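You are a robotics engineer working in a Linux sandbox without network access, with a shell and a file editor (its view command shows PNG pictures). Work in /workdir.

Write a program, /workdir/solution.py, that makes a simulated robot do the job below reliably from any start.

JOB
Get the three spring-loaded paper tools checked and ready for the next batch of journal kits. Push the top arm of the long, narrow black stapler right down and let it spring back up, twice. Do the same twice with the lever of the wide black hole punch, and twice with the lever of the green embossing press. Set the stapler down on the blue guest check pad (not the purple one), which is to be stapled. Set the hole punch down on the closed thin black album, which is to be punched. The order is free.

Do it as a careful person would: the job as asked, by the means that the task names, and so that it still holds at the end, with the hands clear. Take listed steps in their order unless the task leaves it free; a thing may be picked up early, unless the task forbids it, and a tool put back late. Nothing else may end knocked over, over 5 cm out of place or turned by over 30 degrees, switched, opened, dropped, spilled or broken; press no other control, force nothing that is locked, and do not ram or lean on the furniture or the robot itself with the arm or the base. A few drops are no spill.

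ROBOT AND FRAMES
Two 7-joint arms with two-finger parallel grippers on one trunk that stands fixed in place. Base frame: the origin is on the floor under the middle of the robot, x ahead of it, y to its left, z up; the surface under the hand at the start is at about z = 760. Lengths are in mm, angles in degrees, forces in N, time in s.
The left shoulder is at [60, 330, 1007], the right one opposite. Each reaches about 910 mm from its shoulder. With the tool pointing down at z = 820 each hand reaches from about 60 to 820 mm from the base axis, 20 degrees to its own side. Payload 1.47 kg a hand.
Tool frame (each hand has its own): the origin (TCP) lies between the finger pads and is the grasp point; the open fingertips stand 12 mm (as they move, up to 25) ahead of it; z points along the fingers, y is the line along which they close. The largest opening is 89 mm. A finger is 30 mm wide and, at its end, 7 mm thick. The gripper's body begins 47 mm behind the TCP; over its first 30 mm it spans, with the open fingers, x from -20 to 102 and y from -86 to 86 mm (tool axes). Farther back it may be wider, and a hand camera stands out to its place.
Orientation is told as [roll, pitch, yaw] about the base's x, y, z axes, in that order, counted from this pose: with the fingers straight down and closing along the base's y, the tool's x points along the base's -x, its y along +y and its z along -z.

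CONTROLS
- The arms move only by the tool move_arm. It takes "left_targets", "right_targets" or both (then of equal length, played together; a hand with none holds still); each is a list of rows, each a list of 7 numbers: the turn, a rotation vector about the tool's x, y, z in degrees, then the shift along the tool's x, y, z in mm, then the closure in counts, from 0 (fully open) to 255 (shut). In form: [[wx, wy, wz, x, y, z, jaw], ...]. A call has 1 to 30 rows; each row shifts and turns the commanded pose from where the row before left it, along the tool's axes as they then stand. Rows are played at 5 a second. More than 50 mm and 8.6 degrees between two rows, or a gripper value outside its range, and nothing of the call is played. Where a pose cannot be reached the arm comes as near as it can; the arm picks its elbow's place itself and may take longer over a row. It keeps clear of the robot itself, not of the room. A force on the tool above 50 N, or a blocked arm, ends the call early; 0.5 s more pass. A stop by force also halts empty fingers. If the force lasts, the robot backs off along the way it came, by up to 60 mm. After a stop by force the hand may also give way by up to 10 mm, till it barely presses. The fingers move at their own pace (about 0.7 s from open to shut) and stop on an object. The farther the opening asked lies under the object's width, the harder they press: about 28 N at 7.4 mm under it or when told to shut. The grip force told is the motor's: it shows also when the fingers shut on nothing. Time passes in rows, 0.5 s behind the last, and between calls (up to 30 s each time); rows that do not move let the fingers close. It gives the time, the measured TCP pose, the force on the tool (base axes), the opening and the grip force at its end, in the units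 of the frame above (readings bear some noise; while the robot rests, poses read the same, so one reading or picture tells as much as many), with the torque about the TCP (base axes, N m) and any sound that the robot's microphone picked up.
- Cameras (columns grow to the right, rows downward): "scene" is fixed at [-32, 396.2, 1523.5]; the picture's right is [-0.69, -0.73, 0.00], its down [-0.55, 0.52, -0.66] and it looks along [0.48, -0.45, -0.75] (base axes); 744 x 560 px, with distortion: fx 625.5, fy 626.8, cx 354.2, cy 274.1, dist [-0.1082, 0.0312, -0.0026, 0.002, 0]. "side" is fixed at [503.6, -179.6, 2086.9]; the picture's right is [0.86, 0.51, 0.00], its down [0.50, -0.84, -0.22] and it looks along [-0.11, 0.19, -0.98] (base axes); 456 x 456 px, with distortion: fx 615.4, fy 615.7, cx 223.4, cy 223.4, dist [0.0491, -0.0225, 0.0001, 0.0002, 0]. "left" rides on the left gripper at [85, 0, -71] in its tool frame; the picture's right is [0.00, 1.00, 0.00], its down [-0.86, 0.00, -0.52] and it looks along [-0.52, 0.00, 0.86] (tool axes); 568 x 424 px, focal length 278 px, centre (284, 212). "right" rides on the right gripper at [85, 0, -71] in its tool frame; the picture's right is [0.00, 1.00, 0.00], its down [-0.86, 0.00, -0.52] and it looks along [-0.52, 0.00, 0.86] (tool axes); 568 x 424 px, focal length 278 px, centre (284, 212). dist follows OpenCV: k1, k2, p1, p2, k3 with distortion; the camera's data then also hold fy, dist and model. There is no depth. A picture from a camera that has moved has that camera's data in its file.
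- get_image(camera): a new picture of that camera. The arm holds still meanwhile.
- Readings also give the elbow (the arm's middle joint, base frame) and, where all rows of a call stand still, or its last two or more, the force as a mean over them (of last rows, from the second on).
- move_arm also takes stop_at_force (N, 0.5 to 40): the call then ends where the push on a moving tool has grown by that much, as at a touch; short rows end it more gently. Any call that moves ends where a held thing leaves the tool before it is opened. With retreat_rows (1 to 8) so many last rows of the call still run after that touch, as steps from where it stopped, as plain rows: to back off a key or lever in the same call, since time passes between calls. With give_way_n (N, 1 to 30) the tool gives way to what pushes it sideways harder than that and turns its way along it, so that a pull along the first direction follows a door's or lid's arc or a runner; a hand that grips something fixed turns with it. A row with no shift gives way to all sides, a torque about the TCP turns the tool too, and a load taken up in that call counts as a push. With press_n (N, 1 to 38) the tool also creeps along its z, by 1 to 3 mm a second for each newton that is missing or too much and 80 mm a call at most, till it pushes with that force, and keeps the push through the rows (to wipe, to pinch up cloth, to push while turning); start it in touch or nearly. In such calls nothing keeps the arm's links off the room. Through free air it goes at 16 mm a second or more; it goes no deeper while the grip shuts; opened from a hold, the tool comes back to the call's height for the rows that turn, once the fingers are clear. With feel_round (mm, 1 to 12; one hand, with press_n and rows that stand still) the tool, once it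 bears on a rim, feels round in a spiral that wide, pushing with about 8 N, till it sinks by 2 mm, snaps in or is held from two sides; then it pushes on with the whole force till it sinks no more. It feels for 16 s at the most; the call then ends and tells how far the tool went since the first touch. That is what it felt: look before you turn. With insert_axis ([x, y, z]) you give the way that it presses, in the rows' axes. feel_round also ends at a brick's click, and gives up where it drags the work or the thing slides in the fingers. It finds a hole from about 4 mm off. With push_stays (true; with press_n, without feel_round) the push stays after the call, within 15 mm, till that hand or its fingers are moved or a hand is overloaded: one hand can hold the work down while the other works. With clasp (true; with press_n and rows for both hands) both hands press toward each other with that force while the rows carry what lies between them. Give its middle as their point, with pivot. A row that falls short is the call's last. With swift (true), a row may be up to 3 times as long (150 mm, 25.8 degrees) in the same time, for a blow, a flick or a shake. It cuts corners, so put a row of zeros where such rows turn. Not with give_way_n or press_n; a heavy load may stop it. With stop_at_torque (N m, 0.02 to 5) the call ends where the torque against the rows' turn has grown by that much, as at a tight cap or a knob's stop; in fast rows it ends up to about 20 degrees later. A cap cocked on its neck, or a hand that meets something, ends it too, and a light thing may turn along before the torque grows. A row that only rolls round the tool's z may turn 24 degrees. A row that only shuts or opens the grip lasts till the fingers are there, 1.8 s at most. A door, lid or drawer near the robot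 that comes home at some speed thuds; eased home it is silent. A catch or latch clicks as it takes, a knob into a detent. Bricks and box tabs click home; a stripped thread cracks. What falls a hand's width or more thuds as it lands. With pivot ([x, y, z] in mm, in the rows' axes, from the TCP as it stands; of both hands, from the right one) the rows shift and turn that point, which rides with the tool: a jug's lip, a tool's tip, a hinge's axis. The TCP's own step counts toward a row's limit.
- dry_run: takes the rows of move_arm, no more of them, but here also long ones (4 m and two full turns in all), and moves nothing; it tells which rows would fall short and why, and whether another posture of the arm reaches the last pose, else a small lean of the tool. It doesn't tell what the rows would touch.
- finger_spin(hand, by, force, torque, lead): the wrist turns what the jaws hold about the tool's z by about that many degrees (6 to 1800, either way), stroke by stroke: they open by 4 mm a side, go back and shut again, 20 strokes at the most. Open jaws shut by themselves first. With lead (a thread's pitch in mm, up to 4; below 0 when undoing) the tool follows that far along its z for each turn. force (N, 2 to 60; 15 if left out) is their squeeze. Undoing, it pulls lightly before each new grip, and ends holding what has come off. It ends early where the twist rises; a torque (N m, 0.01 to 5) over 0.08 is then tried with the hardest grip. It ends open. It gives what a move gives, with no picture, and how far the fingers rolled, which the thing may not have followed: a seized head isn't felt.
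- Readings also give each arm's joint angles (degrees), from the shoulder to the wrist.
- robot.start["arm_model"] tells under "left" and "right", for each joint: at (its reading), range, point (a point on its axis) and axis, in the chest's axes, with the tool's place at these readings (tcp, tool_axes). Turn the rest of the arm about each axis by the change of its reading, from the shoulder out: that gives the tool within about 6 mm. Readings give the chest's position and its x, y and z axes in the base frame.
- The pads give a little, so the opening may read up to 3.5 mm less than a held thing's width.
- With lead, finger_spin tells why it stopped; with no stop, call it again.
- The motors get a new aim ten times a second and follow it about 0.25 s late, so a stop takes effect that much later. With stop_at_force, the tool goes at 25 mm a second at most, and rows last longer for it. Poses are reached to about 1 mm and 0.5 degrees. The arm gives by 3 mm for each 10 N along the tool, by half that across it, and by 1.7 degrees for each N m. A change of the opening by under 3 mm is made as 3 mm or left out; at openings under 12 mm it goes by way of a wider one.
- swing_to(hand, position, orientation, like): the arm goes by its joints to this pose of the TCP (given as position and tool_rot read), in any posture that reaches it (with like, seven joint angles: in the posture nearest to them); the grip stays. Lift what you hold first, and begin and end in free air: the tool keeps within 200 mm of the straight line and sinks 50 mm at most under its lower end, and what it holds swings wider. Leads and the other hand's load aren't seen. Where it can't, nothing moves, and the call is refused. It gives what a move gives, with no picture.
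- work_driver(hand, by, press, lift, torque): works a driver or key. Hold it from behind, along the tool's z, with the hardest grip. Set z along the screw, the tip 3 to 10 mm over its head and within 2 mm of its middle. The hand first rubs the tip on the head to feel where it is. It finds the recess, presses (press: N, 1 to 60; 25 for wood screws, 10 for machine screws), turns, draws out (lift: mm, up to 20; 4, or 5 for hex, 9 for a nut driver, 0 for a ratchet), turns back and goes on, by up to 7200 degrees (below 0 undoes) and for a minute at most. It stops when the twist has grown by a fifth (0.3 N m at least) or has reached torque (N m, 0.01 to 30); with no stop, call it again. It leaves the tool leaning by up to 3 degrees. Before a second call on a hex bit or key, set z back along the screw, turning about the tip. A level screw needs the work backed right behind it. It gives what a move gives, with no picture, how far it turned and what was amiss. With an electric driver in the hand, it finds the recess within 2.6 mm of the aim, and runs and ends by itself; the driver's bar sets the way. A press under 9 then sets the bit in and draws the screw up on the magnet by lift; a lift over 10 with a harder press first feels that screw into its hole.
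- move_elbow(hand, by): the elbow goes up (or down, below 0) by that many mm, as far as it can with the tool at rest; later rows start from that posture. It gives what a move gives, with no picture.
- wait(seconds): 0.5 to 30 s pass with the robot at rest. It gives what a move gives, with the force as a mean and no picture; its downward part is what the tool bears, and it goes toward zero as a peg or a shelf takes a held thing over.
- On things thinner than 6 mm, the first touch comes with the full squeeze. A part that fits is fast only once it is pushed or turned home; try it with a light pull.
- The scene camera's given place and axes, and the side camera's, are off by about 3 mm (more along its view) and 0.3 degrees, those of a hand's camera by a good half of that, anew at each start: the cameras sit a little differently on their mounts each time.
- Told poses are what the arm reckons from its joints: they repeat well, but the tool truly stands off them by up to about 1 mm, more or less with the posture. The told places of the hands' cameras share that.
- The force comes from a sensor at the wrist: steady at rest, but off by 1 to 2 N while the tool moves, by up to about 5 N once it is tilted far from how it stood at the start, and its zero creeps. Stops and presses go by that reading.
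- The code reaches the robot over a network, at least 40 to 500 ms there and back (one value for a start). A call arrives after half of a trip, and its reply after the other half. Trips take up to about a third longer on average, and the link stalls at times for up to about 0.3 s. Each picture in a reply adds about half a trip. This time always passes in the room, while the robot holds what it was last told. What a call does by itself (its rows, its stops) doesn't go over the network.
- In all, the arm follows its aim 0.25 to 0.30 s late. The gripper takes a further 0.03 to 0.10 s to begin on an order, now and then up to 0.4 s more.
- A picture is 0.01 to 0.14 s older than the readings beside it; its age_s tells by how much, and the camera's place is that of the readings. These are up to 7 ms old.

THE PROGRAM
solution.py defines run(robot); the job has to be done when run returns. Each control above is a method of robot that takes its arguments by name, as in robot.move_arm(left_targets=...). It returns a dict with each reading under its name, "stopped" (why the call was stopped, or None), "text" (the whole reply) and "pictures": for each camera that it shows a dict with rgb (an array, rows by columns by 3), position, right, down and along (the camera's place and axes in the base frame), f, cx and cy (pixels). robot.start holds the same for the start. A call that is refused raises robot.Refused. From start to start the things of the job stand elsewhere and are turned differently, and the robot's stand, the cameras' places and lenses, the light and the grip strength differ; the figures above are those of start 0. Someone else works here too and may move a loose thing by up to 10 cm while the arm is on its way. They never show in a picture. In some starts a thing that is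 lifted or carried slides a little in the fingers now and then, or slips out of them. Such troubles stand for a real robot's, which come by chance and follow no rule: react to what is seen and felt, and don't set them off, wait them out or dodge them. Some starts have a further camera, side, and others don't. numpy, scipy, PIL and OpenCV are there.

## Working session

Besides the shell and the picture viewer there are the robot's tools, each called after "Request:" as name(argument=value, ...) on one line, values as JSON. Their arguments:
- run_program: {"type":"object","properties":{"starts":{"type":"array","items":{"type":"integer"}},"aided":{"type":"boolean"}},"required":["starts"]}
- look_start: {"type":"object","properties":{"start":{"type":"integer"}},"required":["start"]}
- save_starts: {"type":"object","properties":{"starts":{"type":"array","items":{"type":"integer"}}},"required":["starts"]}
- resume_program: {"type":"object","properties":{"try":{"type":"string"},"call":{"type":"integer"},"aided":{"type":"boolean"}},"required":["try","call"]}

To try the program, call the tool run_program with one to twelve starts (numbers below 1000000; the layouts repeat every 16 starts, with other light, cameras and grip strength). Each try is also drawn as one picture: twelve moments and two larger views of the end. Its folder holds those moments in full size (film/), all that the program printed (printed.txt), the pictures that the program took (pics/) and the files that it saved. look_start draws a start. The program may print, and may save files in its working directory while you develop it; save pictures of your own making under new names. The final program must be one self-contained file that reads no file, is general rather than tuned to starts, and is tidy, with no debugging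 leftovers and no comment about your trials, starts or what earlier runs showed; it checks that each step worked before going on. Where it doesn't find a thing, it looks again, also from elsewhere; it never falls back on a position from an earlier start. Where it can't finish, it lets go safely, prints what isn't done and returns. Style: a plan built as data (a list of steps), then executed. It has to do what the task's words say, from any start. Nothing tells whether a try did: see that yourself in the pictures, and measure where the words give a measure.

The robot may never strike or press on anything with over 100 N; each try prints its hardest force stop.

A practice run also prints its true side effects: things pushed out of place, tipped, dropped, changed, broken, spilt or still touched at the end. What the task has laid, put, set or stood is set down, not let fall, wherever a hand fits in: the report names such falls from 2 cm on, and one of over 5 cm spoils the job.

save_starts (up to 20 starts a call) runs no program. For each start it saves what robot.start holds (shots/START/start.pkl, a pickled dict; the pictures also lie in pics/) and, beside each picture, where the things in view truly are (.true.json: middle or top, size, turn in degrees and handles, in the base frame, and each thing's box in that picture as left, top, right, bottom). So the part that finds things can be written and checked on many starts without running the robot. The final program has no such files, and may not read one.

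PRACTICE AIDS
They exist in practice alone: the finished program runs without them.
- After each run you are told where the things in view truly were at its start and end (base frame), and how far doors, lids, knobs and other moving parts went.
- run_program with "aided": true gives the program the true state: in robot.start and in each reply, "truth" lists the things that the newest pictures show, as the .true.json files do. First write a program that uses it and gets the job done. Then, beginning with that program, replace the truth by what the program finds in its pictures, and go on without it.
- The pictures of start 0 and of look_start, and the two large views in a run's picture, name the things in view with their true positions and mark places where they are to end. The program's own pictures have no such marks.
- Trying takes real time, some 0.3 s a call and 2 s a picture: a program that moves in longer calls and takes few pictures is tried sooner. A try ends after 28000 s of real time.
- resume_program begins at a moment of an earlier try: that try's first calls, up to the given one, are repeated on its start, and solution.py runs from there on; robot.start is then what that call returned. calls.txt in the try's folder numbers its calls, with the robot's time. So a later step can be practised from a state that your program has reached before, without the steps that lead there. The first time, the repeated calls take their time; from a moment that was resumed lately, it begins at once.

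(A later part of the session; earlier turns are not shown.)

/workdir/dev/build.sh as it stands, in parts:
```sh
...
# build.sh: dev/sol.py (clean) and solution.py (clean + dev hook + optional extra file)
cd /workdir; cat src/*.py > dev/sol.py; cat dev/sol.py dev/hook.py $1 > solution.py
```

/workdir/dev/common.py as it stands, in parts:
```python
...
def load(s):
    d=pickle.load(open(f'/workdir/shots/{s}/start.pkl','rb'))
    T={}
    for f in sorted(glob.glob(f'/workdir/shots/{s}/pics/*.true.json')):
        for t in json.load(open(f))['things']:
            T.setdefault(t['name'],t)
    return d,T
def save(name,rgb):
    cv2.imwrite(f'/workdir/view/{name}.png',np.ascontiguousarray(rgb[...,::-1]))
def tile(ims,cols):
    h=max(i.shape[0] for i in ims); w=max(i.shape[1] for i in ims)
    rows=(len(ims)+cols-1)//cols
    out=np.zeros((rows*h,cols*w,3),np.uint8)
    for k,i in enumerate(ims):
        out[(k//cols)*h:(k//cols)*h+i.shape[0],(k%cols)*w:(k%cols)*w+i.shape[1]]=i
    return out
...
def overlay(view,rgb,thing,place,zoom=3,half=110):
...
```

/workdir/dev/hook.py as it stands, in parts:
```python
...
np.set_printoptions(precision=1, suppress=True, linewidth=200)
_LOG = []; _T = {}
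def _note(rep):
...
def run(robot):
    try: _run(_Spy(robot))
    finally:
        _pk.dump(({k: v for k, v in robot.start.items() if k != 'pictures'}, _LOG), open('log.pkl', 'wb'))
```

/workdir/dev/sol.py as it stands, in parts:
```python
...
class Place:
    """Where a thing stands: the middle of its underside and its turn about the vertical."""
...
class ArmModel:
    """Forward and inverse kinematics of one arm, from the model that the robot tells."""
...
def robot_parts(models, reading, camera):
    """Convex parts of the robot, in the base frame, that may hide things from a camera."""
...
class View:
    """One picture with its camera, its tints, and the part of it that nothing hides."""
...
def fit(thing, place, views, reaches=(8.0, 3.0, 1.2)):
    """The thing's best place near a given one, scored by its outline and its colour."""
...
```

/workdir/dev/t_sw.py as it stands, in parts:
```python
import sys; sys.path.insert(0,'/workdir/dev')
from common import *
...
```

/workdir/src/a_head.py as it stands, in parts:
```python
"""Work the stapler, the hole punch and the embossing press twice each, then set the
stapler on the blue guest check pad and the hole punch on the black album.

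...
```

```bash
cd /workdir; python3 - <<'E'
s=open('dev/hook.py').read()
s=s.replace("_LOG = []; _T = {}","""_LOG = []; _T = {}; _OUT = []
import builtins as _bi, io as _io
def print(*a, **k):
    f = _io.StringIO(); _bi.print(*a, file=f, **k); t = f.getvalue(); _OUT.append(t)
    if not t.startswith('  ') and not t.startswith('done'): _bi.print(t, end='')""")
s=s.replace("    finally:\n","    finally:\n        open('dev.txt', 'w').write(''.join(_OUT))\n")
open('dev/hook.py','w').write(s)
E
for s in 1 2 7 15; do echo == $s; grep -v "^  " runs/008_start$s/printed.txt | grep -v ^done; grep "REFUSED\|DRY" runs/008_start$s/printed.txt | cut -c1-300;  grep "| st" runs/008_start$s/printed.txt | cut -c1-150 | sed 's/move_//; s/T=\[[^]]*\]//'; done
```

```text
== 1
   118.5  l n=1 p=[595.9 130.5 871.6] F=[ 0.7  0.9 -0.3]  w=72.0    | st [636. 114. 776.] y156 t0 f760
   123.0  l n=6 p=[613.6 122.6 806.6] F=[ 0.5  0.9 -0.3]  w=72.0    | st [636. 114. 776.] y156 t0 f760
   124.7  l n=3 p=[613.6 122.7 806.9] F=[0.7 1.2 0.3]  w=35.7    | st [636. 114. 776.] y156 t0 f760
   126.3  l n=5 p=[614.1 122.5 817.2] F=[ 0.7  0.9 -2.7]  w=35.7    | st [636. 113. 786.] y156 t0 f770
   138.4  l n=16 p=[809.4 -34.3 841.1] F=[ 0.8  0.7 -2.7]  w=35.7    | st [829. -48. 810.] y145 t1 f794
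   140.3  l n=4 p=[808.9 -33.9 823.9] F=[ 0.8  0.9 -2.6]  w=35.7    | st [829. -48. 793.] y145 t1 f777
   141.8  l n=4 p=[809.2 -34.1 822.6] F=[ 0.8  0.8 -2.7]  w=35.7    | st [829. -48. 792.] y145 t1 f775
   143.2  l n=4 p=[809.3 -34.1 820.9] F=[ 0.8  0.8 -2.3]  w=35.7    | st [829. -48. 790.] y145 t1 f774
   144.6  l n=4 p=[809.6 -34.2 820.4] F=[0.9 0.7 0.6]  w=35.7    | st [829. -48. 789.] y145 t1 f773
   146.1  l n=4 p=[809.8 -34.4 820.3] F=[0.1 0.9 3. ]  w=35.7    | st [830. -48. 789.] y145 t1 f773
   148.5  l n=3 p=[809.8 -34.4 820.6] F=[ 0.6  0.9 -0.5]  w=72.0    | st [830. -48. 789.] y145 t1 f773
== 2
work the lever of the hole punch 2 times: the hole punch is not where it was seen
work the lever of the hole punch 2 times: the hole punch is not where it was seen
   177.9  l n=2 p=[373.  245.3 869.4] F=[-0.1  0.   0.7]  w=72.1    | st [359. 226. 776.] y-126 t0 f760
   183.3  l n=6 p=[360.9 229.8 804.1] F=[0.  0.1 0.6]  w=72.1    | st [359. 226. 776.] y-126 t0 f760
   185.3  l n=3 p=[361.1 229.7 804.2] F=[ 0.1 -0.2  0.6]  w=35.1    | st [359. 226. 776.] y-126 t0 f760
   187.3  l n=5 p=[361.5 229.2 814.1] F=[-0.1  0.1 -1.9]  w=35.1    | st [359. 225. 786.] y-126 t0 f770
   204.1  l n=21 p=[677.2 105.5 838.5] F=[-0.1 -0.6 -1.9]  w=35.1    | st [682. 103. 811.] y-36 t0 f794
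   206.3  l n=4 p=[677.5 105.5 821.1] F=[-0.4 -0.8 -1.8]  w=35.1    | st [683. 103. 793.] y-36 t0 f777
   208.1  l n=4 p=[677.3 105.4 819.6] F=[-0.4 -0.8 -2. ]  w=35.1    | st [683. 103. 791.] y-36 t0 f775
   209.9  l n=4 p=[677.6 105.2 818.3] F=[-0.1 -1.  -0.7]  w=35.1    | st [683. 103. 790.] y-36 t0 f774
   211.7  l n=4 p=[677.4 105.5 817.3] F=[-0.1 -1.   0.5]  w=35.1    | st [683. 103. 790.] y-36 t0 f773
   213.4  l n=4 p=[676.9 105.7 816.8] F=[ 0.7 -1.   3.1]  w=35.1    | st [682. 103. 789.] y-36 t0 f773
   216.2  l n=3 p=[676.5 105.7 817.2] F=[-0.2 -0.8  0.3]  w=72.9    | st [682. 104. 790.] y-36 t1 f773
   220.5  l n=3 p=[657.4 119.4 892.1] F=[-0.2 -0.8  0.1]  w=72.9    | st [682. 104. 790.] y-36 t1 f773
== 7
work the lever of the stapler 2 times: the lever of the stapler did not spring back
   135.0  l n=2 p=[558.4 105.7 869.1] F=[-0.2 -0.3 -0.2]  w=72.0    | st [559. 129. 776.] y-95 t0 f760
   139.4  l n=6 p=[561.3 125.3 804.4] F=[ 0.   0.1 -0.2]  w=72.0    | st [559. 129. 776.] y-95 t0 f760
   141.0  l n=3 p=[561.1 125.3 804.7] F=[-0.2  0.   0.3]  w=35.6    | st [561. 129. 776.] y-96 t1 f760
   142.6  l n=5 p=[561.5 125.6 813.6] F=[ 0.  -0.2 -2.8]  w=35.2    | st [561. 130. 785.] y-96 t1 f768
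   152.9  l n=24 p=[727.5   8.5 838.6] F=[-0.2 -0.3 -2.4]  w=35.2    | st [731.   7. 810.] y144 t2 f793
   154.8  l n=4 p=[727.3   8.  821.7] F=[-0.2  0.1 -2.2]  w=35.2    | st [731.   7. 793.] y144 t2 f776
   156.2  l n=4 p=[727.5   8.1 820.2] F=[-0.5  0.  -1.8]  w=35.2    | st [731.   7. 792.] y144 t2 f774
   157.6  l n=4 p=[727.2   7.9 818.4] F=[-0.5 -0.1 -0.4]  w=35.2    | st [731.   6. 790.] y144 t2 f773
   159.1  l n=4 p=[727.4   7.7 817.8] F=[-0.1  0.   1.8]  w=35.2    | st [731.   6. 790.] y144 t2 f773
   160.7  l n=3 p=[727.5   7.7 816.4] F=[-0.2  0.2  0.1]  w=72.0    | st [731.   6. 790.] y144 t1 f773
   164.6  l n=3 p=[707.3  21.6 893.9] F=[-0.2 -0.2 -0.1]  w=72.0    | st [731.   6. 790.] y144 t1 f773
== 15
   122.1  l n=2 p=[383.8 144.9 866.7] F=[-0.1  0.2  0.1]  w=71.6    | st [391. 124. 776.] y-67 t0 f760
   126.8  l n=6 p=[391.7 127.2 801.9] F=[0.  0.  0.2]  w=71.6    | st [391. 124. 776.] y-67 t0 f760
   128.5  l n=3 p=[391.2 126.7 802. ] F=[0.9 1.6 0.8]  w=35.3    | st [392. 125. 776.] y-68 t0 f760
   130.2  l n=5 p=[392.1 126.6 811.8] F=[-0.3  0.  -2.1]  w=35.3    | st [393. 125. 786.] y-68 t0 f769
   142.4  l n=16 p=[627.8  55.5 835.8] F=[-0.2  0.  -2.1]  w=35.3    | st [629.  54. 809.] y-36 t0 f793
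   144.4  l n=4 p=[628.4  54.9 819.1] F=[ 0.   0.2 -2.3]  w=35.3    | st [630.  54. 793.] y-36 t0 f776
   145.9  l n=4 p=[628.4  54.9 817.1] F=[ 0.   0.2 -2.2]  w=35.3    | st [630.  54. 791.] y-36 t0 f775
   147.4  l n=4 p=[628.1  54.9 816.1] F=[ 0.3 -0.1 -0.6]  w=35.3    | st [630.  54. 790.] y-36 t0 f774
   148.9  l n=4 p=[628.6  55.  815.4] F=[ 0.1 -0.1  2.8]  w=35.3    | st [630.  54. 789.] y-36 t0 f773
   151.5  l n=3 p=[628.1  55.1 815.7] F=[0.  0.2 0.2]  w=72.7    | st [630.  54. 790.] y-36 t1 f773
   155.7  l n=3 p=[608.8  68.9 892. ] F=[-0.1  0.1  0. ]  w=72.7    | st [630.  54. 790.] y-36 t1 f773
```

```bash
cd /workdir; for s in 1 2 7 15; do echo == $s; grep "see#" runs/008_start$s/printed.txt | awk '{printf "%s", substr($0,7); printf (NR%3==0)?"\n":" |"}' | sed 's/([^)]*)//g; s/black alb/alb/g; s/embossing/emb/g; s/hole punc/pun/g; s/blue gues/pad/g; s/stapler/sta/g; s/ err//g'; echo; done
```

```text
== 1
6 alb v6  0.87/0.42 -1.6,1.5,-0.2 |6 emb v6  0.58/0.39 -3.1,-0.6,0.9 |6 pun v6  0.61/0.43 -1.4,0.0,0.4
6 sta v6  0.63/0.50 -2.9,0.4,0.1 |6 pad v6  0.67/0.51 -1.7,-1.0,0.4 |7 sta v1  0.84/0.51 1.1,2.1,0.4
8 sta v1  0.83/0.42 1.8,2.4,0.4 |9 sta v1  0.82/0.41 2.1,2.4,0.4 |10 pun v1  0.68/0.33 -0.6,-1.6,0.1
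11 pun v1  0.80/0.48 -0.6,-1.9,0.4 |12 pun v1  0.79/0.46 -0.2,-1.6,0.1 |13 emb v1  0.68/0.45 -0.8,-1.6,0.1
14 emb v1  0.74/0.40 -1.1,-0.8,-0.2 |15 emb v1  0.75/0.40 -0.8,-0.8,-0.2 |19 alb v4  0.99/0.44 -0.9,-0.5,-0.2
19 emb v4  0.72/0.35 -1.6,-2.1,1.1 |19 pun v4  0.86/0.52 -2.4,-0.8,0.8 |19 sta v4  0.69/0.47 -1.4,-0.9,0.4
19 pad v4  0.72/0.49 -1.7,-1.0,0.4 |20 sta v1  0.72/0.65 -0.1,-1.2,-0.0 |21 sta v1  0.71/0.56 -0.5,-1.2,0.3
22 sta v1  0.79/0.58 -0.5,-1.2,0.3 |26 alb v4  1.00/0.58 -1.4,-0.5,-0.2 |26 emb v4  0.72/0.36 -1.6,-2.1,1.1
26 pun v4  0.86/0.52 -2.4,-0.8,0.8 |26 sta v4  0.81/0.54 -1.7,-2.8,0.1 |26 pad v4  0.65/0.37 -1.7,-1.0,0.4
27 pun v1  0.94/0.59 0.3,2.4,0.8 |28 pun v1  0.93/0.49 0.0,2.1,0.4 |29 pun v1  0.81/0.38 -0.3,1.8,-1.2

== 2
6 alb v6  0.91/0.45 0.5,-1.5,-0.9 |6 emb v6  0.63/0.43 -1.2,0.6,0.2 |6 pun v6  0.26/0.24 465.2,-36.1,145.1
6 sta v6  0.72/0.58 0.4,-0.4,-1.0 |6 pad v6  0.75/0.54 -0.6,-1.6,0.2 |8 pun v8  0.65/0.51 -0.8,0.8,0.0
9 sta v1  1.00/0.55 -0.6,0.4,-0.6 |10 sta v1  0.91/0.38 -0.6,0.4,-0.6 |11 sta v1  0.90/0.39 -0.6,0.4,-0.6
12 pun v1  0.48/0.46 -3.9,3.9,90.0 |16 alb v4  1.04/0.47 1.8,-3.5,-0.2 |16 emb v4  0.76/0.42 -1.2,-2.1,0.2
16 sta v4  0.76/0.61 0.7,-1.6,-1.3 |16 pad v4  0.83/0.55 0.8,-2.2,0.2 |16 pun v4  0.61/0.50 0.5,-1.8,0.6
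17 pun v1  0.46/0.46 -3.9,3.2,90.0 |21 alb v4  1.04/0.44 1.8,-3.5,-0.2 |21 emb v4  0.75/0.42 -1.2,-2.1,0.2
21 sta v4  0.74/0.61 0.7,-1.6,-1.3 |21 pad v4  0.83/0.55 0.8,-2.2,0.2 |21 pun v4  0.61/0.50 0.5,-1.8,0.6
22 pun v1  0.58/0.48 0.5,1.3,1.1 |23 pun v1  0.75/0.47 -0.2,0.0,-0.4 |24 pun v1  0.76/0.55 0.1,0.0,-0.1
25 emb v1  0.67/0.45 -0.5,-0.4,-0.2 |26 emb v1  0.70/0.38 -0.9,-0.4,-0.5 |27 emb v1  0.67/0.36 -0.6,-0.1,-0.5
31 alb v4  1.03/0.44 1.8,-3.5,-0.2 |31 emb v4  0.74/0.41 -1.4,-2.1,0.2 |31 sta v4  0.74/0.58 0.7,-1.6,-1.3
31 pad v4  0.82/0.55 0.1,-1.5,0.2 |31 pun v4  0.67/0.49 0.8,-0.7,0.6 |32 sta v1  0.97/0.77 -0.1,-1.1,-0.6
33 sta v1  0.78/0.57 -0.1,-1.1,-0.6 |34 sta v1  0.87/0.61 -0.1,-1.1,-0.6 |38 alb v4  1.04/0.44 1.8,-3.5,-0.2
38 emb v4  0.76/0.42 -1.4,-2.1,0.2 |38 sta v4  0.99/0.46 2.1,-3.7,0.2 |38 pad v4  0.75/0.42 1.1,-1.5,0.2
38 pun v4  0.69/0.48 0.8,-0.7,0.6 |39 pun v1  0.70/0.45 1.6,1.0,0.0 |40 pun v1  0.66/0.41 0.8,0.7,0.0
41 pun v1  0.55/0.40 2.4,1.2,0.3 |
== 7
6 alb v6  0.89/0.41 0.2,0.2,-0.2 |6 emb v6  0.62/0.41 0.0,-0.3,0.2 |6 pun v6  0.64/0.48 -0.5,0.5,-0.5
6 sta v6  0.72/0.60 -0.2,0.0,0.2 |6 pad v6  0.70/0.51 0.2,0.2,0.4 |7 sta v1  0.97/0.50 0.2,-0.9,-0.6
8 sta v1  0.95/0.37 -0.5,-0.9,-0.6 |12 alb v4  0.97/0.44 0.2,1.9,-0.6 |12 emb v4  0.67/0.33 0.0,0.9,1.0
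12 pun v4  0.74/0.47 0.1,0.8,1.2 |12 sta v4  0.87/0.62 -0.8,0.3,-0.1 |12 pad v4  0.78/0.52 -0.6,1.5,0.4
13 sta v1  0.97/0.49 0.4,-0.9,-0.6 |14 sta v1  0.96/0.43 -0.3,-1.2,-0.6 |15 sta v1  0.96/0.36 -0.0,-1.2,-0.6
16 pun v1  0.70/0.39 0.4,0.3,0.4 |17 pun v1  0.90/0.40 0.7,1.1,-0.5 |18 pun v1  0.90/0.42 0.4,1.1,-0.5
19 emb v1  0.63/0.43 0.8,0.2,0.2 |20 emb v1  0.64/0.34 0.8,1.2,-0.5 |21 emb v1  0.63/0.33 1.1,1.2,-0.5
25 alb v4  0.98/0.45 0.2,2.7,-0.6 |25 emb v4  0.76/0.38 0.3,2.0,0.8 |25 pun v4  0.76/0.47 0.4,0.3,1.5
25 sta v4  0.87/0.62 -0.8,1.0,-0.6 |25 pad v4  0.78/0.53 -0.6,1.5,0.4 |26 sta v1  0.88/0.60 1.5,0.3,-0.8
27 sta v1  0.79/0.61 1.2,0.0,-0.8 |28 sta v1  0.82/0.57 1.5,-0.3,-0.6 |32 alb v4  0.97/0.51 0.2,2.7,-0.6
32 emb v4  0.76/0.38 0.3,2.0,0.8 |32 pun v4  0.76/0.47 0.4,0.3,1.5 |32 sta v4  0.83/0.50 -0.8,0.5,0.4
32 pad v4  0.68/0.38 -0.6,1.5,0.4 |33 pun v1  0.79/0.51 0.4,-1.7,0.2 |34 pun v1  0.87/0.43 0.9,-1.7,-0.1
35 pun v1  0.83/0.34 -0.5,-1.4,-0.2 |
== 15
6 alb v6  0.88/0.45 -1.2,1.5,-0.2 |6 emb v6  0.55/0.41 -0.6,0.0,0.2 |6 pun v6  0.69/0.54 -3.0,0.2,-1.2
6 sta v6  0.64/0.54 -1.9,0.6,-0.2 |6 pad v6  0.74/0.54 -1.7,0.9,0.4 |7 sta v1  0.84/0.51 1.6,0.3,0.1
8 sta v1  0.87/0.41 2.4,-0.1,-0.2 |9 sta v1  0.87/0.45 2.7,-0.4,-0.2 |10 pun v1  0.62/0.50 2.4,-1.5,0.8
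11 pun v1  0.76/0.52 1.6,-1.8,0.0 |12 pun v1  0.75/0.52 2.1,-1.8,-0.3 |13 emb v1  0.55/0.37 0.3,-0.3,-0.1
14 emb v1  0.51/0.30 0.6,2.1,-0.3 |15 emb v1  0.51/0.30 0.6,2.1,-0.3 |19 alb v4  1.00/0.42 -2.0,1.5,-0.2
19 emb v4  0.65/0.39 -2.1,-0.6,0.4 |19 pun v4  0.86/0.59 -2.7,-0.5,-1.1 |19 sta v4  0.71/0.50 -1.8,1.1,-0.9
19 pad v4  0.82/0.54 -1.7,0.9,0.4 |20 sta v1  0.82/0.73 0.5,2.2,-0.6 |21 sta v1  0.83/0.70 1.2,1.4,-0.6
22 sta v1  0.83/0.72 0.8,1.6,-0.6 |26 alb v4  1.00/0.45 -2.0,1.5,-0.2 |26 emb v4  0.64/0.39 -2.1,-0.6,0.4
26 pun v4  0.85/0.59 -2.7,-0.5,-1.1 |26 sta v4  0.98/0.55 -1.7,-0.1,0.4 |26 pad v4  0.75/0.43 -1.7,0.9,0.4
27 pun v1  0.85/0.55 1.3,-0.5,-1.1 |28 pun v1  0.76/0.44 2.1,-0.5,-1.1 |29 pun v1  0.74/0.34 2.3,-0.2,-1.8
```

```bash
cd /workdir; grep -B8 "did not spring" runs/008_start7/printed.txt | cut -c1-130; cat >> dev/common.py <<'E'
def run_log(folder):
    import sol
    start,log=pickle.load(open(f'/workdir/runs/{folder}/log.pkl','rb'))
    models={h:sol.ArmModel(start,h) for h in sol.HANDS}
    def get(k):
        c,p,rd,T=log[k-1]
        return sol.View(p,sol.robot_parts(models,rd,c)),p['rgb'],{n:sol.Place(t['centre'][0],t['centre'][1],t['foot_top_z'][0],t['yaw']) for n,t in T.items()},c
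    return get,len(log)
E
cd dev; cat > t_look.py <<'E'
import sys; sys.path.insert(0,'/workdir/dev')
from common import *
from sol import *
get,n=run_log(sys.argv[1]); th=globals()[sys.argv[2]]; ims=[]
for k in map(int,sys.argv[3:]):
    v,rgb,T,c=get(k); t=T[th.name]
    ims.append(overlay(v,rgb,th,t,zoom=4)); f=fit(th,t,[v],(3,1.2)); print(k,c,round(f.score,2))
    cv2.putText(ims[-1],f'{k} {c}',(5,20),0,.7,(255,255,0),2)
save('a',tile(ims,4))
E
OMP_NUM_THREADS=1 python3 t_look.py 008_start2 PUNCH 1 2 3 4 5 6 12 22 23 39 40 41
```

```text
    24.0 swing l n=0 p=[563.2 184.4 979.9] F=[0.1 0.3 0.2] T=[-0.04, 0.01, 0.02] w=88.8 [ 12.  10.   5. 103.  -1.  68.  12.]  
  see#7 stapler v1 (559,129,760,-96) 0.97/0.50 err 0.2,-0.9,-0.6
    25.5 move_ l n=3 p=[564.3 184.2 909.2] F=[-0.2  0.8  0.1] T=[-0.12, -0.03, 0.02] w=0.0   
    27.9 move_ l n=2 p=[564.6 184.5 865.5] F=[0.2 0.  0.1] T=[0.0, 0.02, 0.01] w=0.0   
  see#8 stapler v1 (558,129,760,-96) 0.95/0.37 err -0.5,-0.9,-0.6
    31.2 move_ l n=5 p=[565.2 186.4 825.1] F=[-2.4  3.6  9.7] T=[0.08, 0.06, 0.0] w=0.0   heard: thud
    33.0 move_ l n=6 p=[563.6 184.2 837.8] F=[ 0.3 -0.8  0.9] T=[-0.01, 0.03, 0.02] w=0.0   
    34.6 move_ l n=5 p=[564.  184.6 865.1] F=[0.4 0.1 0. ] T=[-0.02, 0.06, 0.0] w=0.0   
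work the lever of the stapler 2 times: the lever of the stapler did not spring backTraceback (most recent call last):
  File "/workdir/dev/t_look.py", line 6, in <module>
    v,rgb,T,c=get(k); t=T[th.name]
              ~~~^^^
  File "/workdir/dev/common.py", line 69, in get
    return sol.View(p,sol.robot_parts(models,rd,c)),p['rgb'],{n:sol.Place(t['centre'][0],t['centre'][1],t['foot_top_z'][0],t['yaw']) for n,t in T.items()},c
                                                                                                        ~^^^^^^^^^^^^^^
KeyError: 'foot_top_z'
```

View /workdir/view/a.png

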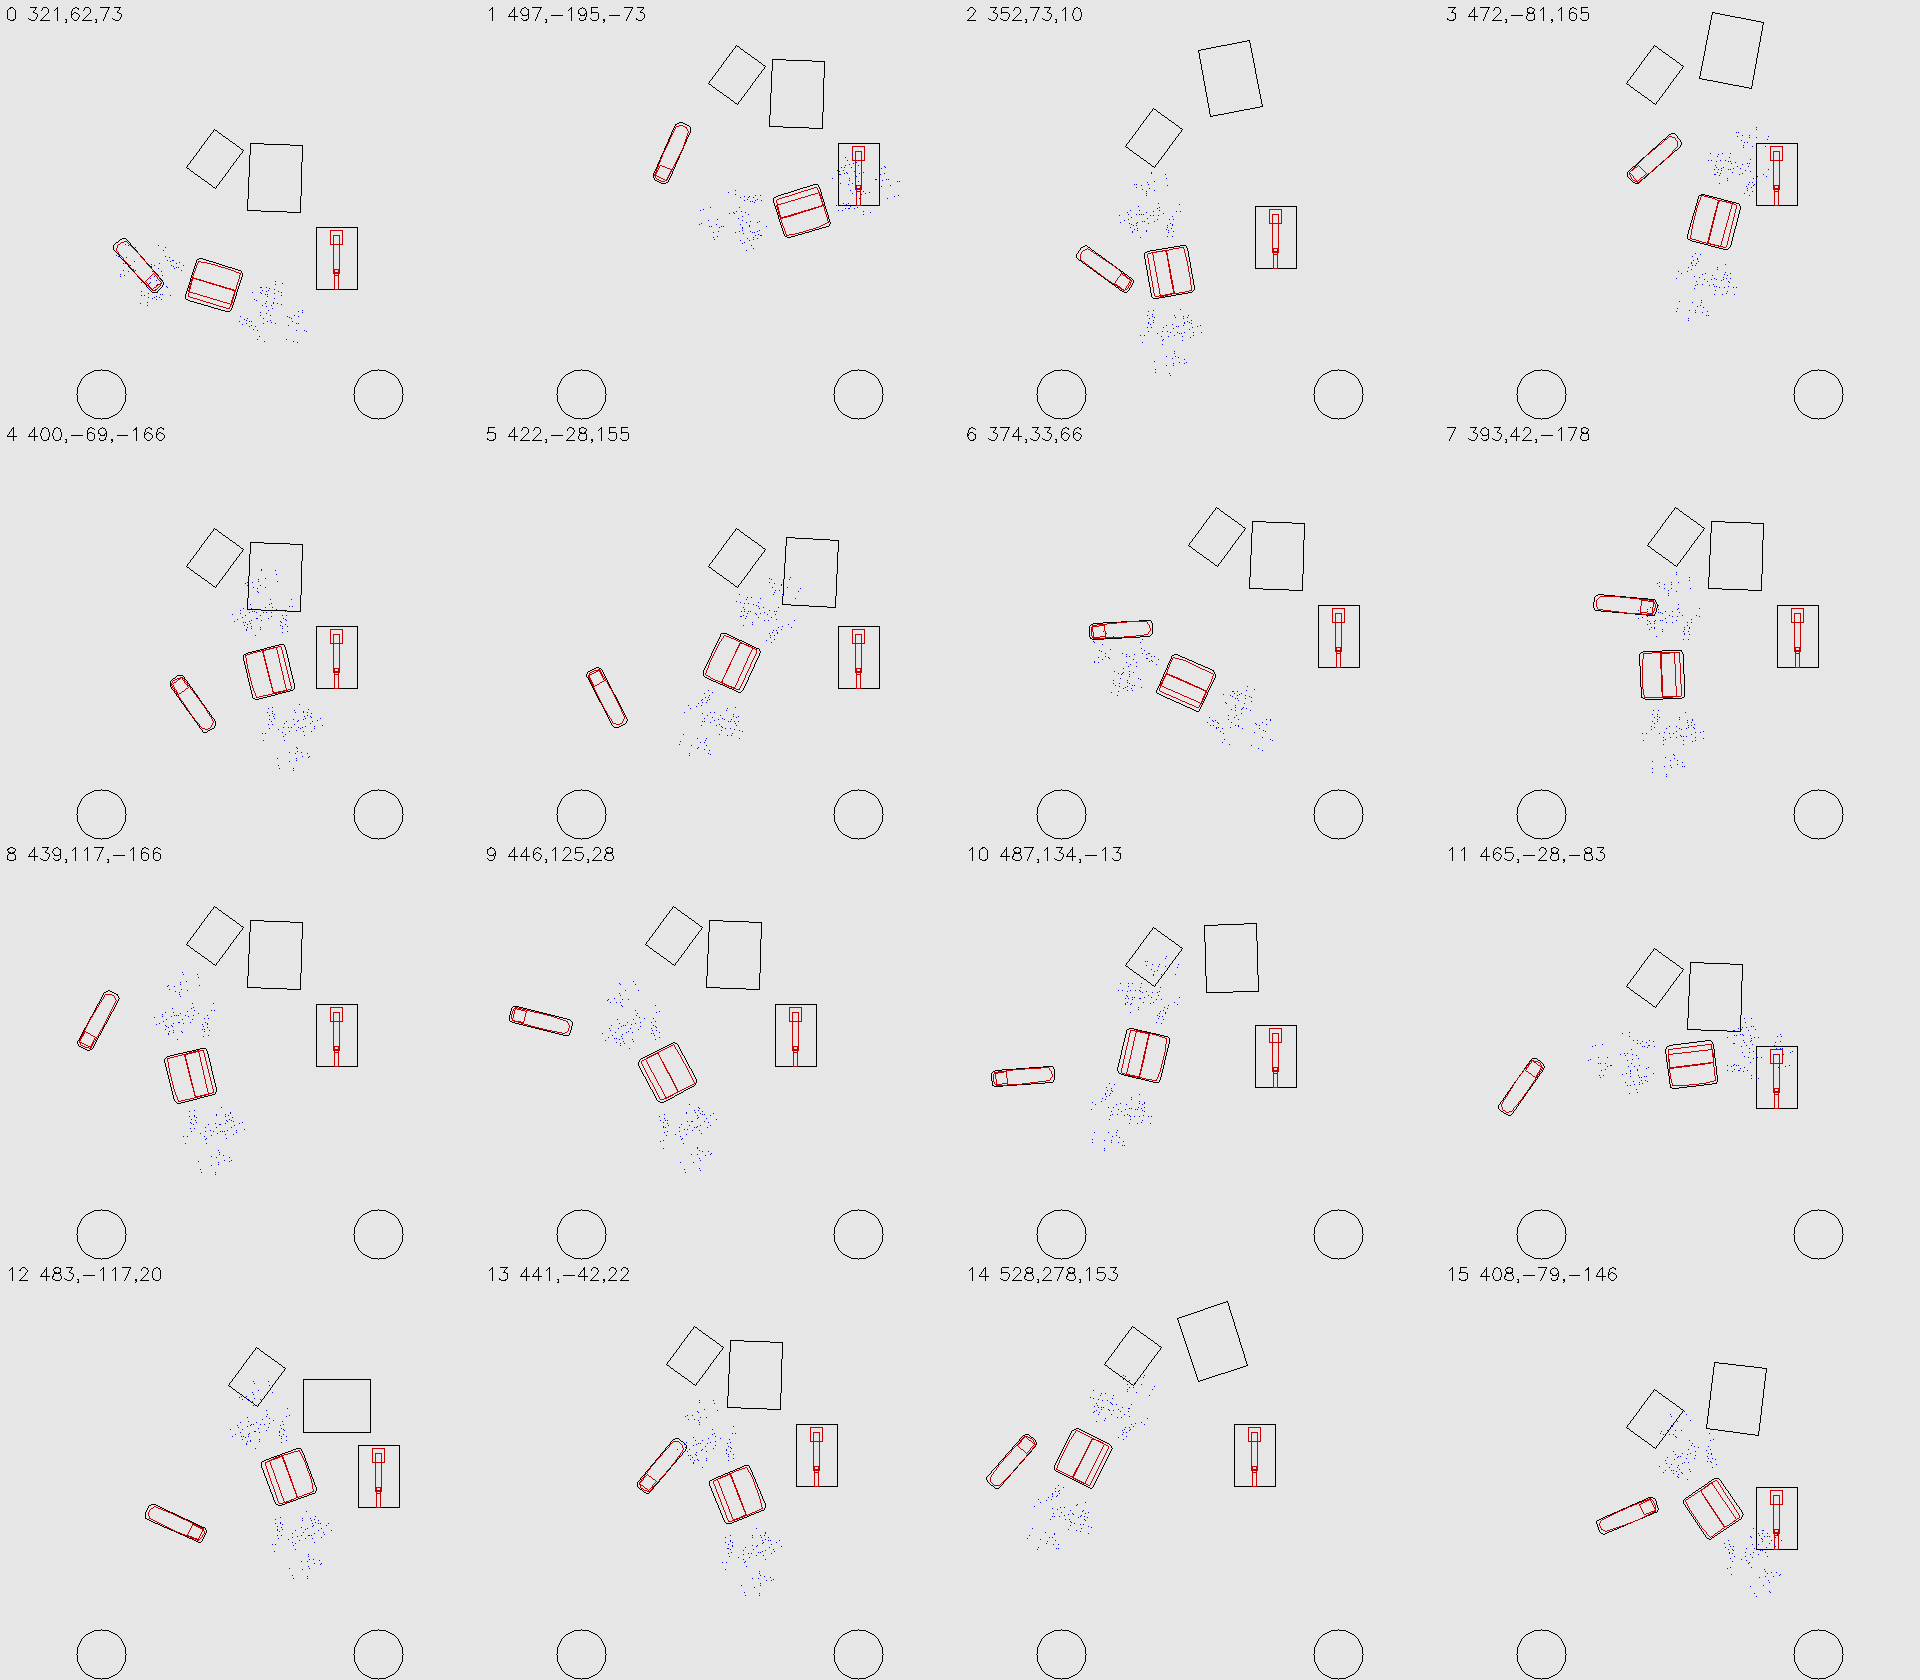

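```bash
cd /workdir; grep -c "heard" runs/00[78]*/printed.txt; grep -h heard runs/008*/printed.txt | cut -c1-150; sed -i "s/t\['foot_top_z'\]\[0\],t\['yaw'\]) for n,t in T.items()}/t['foot_top_z'][0],t['yaw']) for n,t in T.items() if 'foot_top_z' in t and 'yaw' in t}/" dev/common.py; cd dev; OMP_NUM_THREADS=1 python3 t_look.py 008_start2 PUNCH 1 2 3 4 5 6 12 22 23 39 40 41
```

```text
runs/007_start0/printed.txt:0
runs/008_start1/printed.txt:6
runs/008_start15/printed.txt:6
runs/008_start2/printed.txt:6
runs/008_start7/printed.txt:7
    33.1 move_ l n=5 p=[689.   93.4 824.8] F=[ 2.6 -1.2  6.1] T=[-0.02, -0.01, 0.01] w=0.0   heard: thud
    42.2 move_ l n=5 p=[689.6  93.3 824.7] F=[ 1.5 -0.6  6.3] T=[-0.04, 0.01, 0.02] w=0.0   heard: thud
    63.7 move_ r n=5 p=[ 464.6 -207.6  836.6] F=[-7.6 -3.2 20.6] T=[-0.05, 0.14, -0.02] w=0.0   heard: thud
    71.7 move_ r n=5 p=[ 464.8 -207.4  836.5] F=[-8.1 -3.5 21.3] T=[-0.09, 0.14, -0.01] w=0.0   heard: thud
    88.2 move_ r n=5 p=[ 528.4 -331.9  849.6] F=[-4.7 -0.3 12.9] T=[-0.01, 0.08, 0.01] w=0.0   heard: thud
    98.0 move_ r n=5 p=[ 528.3 -332.3  849.5] F=[-4.   0.4 13.7] T=[0.03, 0.07, 0.02] w=0.0   heard: thud
    32.6 move_ l n=5 p=[372.2 177.  825.7] F=[-5.5  6.5 16.1] T=[0.1, 0.14, 0.0] w=0.0   heard: thud
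    40.8 move_ l n=5 p=[372.6 176.7 825.6] F=[-5.4  6.4 16.3] T=[0.09, 0.15, -0.01] w=0.0   heard: thud
    60.6 move_ r n=5 p=[391.  -48.  836.2] F=[-6.7  1.8 17. ] T=[-0.08, 0.35, -0.07] w=0.0   heard: thud
    70.8 move_ r n=5 p=[391.6 -47.6 836.1] F=[-6.8  2.6 17.5] T=[-0.06, 0.36, -0.09] w=0.0   heard: thud
    89.8 move_ r n=5 p=[ 329.5 -226.7  849. ] F=[-3.4 -0.7 12.7] T=[0.0, 0.12, -0.01] w=0.0   heard: thud
   100.3 move_ r n=5 p=[ 329.4 -226.5  849. ] F=[-4.  -0.5 13.1] T=[-0.04, 0.16, -0.01] w=0.0   heard: thud
    48.2 move_ l n=5 p=[392.4 270.6 825. ] F=[-1.8  2.8 12. ] T=[0.06, 0.06, -0.03] w=0.0   heard: thud
    57.9 move_ l n=5 p=[392.2 270.8 824.9] F=[-1.9  2.8 12.6] T=[0.05, 0.07, -0.04] w=0.0   heard: thud
   105.6 move_ l n=5 p=[359.8  34.  836.8] F=[-0.7 -4.5 17.2] T=[-0.09, 0.14, 0.03] w=0.0   heard: thud
   117.7 move_ l n=5 p=[359.3  33.3 836.6] F=[-3.2 -4.7 18.1] T=[-0.1, 0.15, 0.0] w=0.0   heard: thud
   142.2 move_ r n=5 p=[ 377.8 -179.2  849.9] F=[-5.9 -1.1 16.3] T=[-0.04, 0.14, 0.0] w=0.0   heard: thud
   152.7 move_ r n=5 p=[ 377.8 -178.9  849.8] F=[-5.8 -2.9 15.7] T=[-0.06, 0.07, -0.01] w=0.0   heard: thud
    31.2 move_ l n=5 p=[565.2 186.4 825.1] F=[-2.4  3.6  9.7] T=[0.08, 0.06, 0.0] w=0.0   heard: thud
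    55.0 move_ l n=5 p=[565.4 185.5 825.1] F=[-3.1  3.9 10.1] T=[0.04, 0.11, -0.01] w=0.0   heard: thud
    62.5 move_ l n=5 p=[565.1 185.5 825. ] F=[-2.5  3.9  9.5] T=[0.08, 0.1, 0.0] w=0.0   heard: thud
    80.3 move_ l n=5 p=[393.8  78.6 836.7] F=[-5.3  9.1 21.9] T=[0.2, 0.3, -0.14] w=0.0   heard: thud
    88.2 move_ l n=5 p=[394.4  78.6 836.6] F=[-3.8  8.5 20.7] T=[0.29, 0.37, -0.09] w=0.0   heard: thud
   104.4 move_ r n=5 p=[ 428.5 -278.1  850. ] F=[-6.  -0.8 15.8] T=[-0.07, 0.24, 0.0] w=0.0   heard: thud
   112.9 move_ r n=5 p=[ 428.6 -277.3  850. ] F=[-5.3 -1.2 15.2] T=[-0.05, 0.22, 0.0] w=0.0   heard: thud
1 left 0.86
2 right 0.24
3 scene 0.84
4 side 0.52
5 left 0.81
6 right 0.36
12 left 0.38
22 left 0.5
23 left 0.66
39 left 0.64
40 left 0.59
41 left 0.49
```

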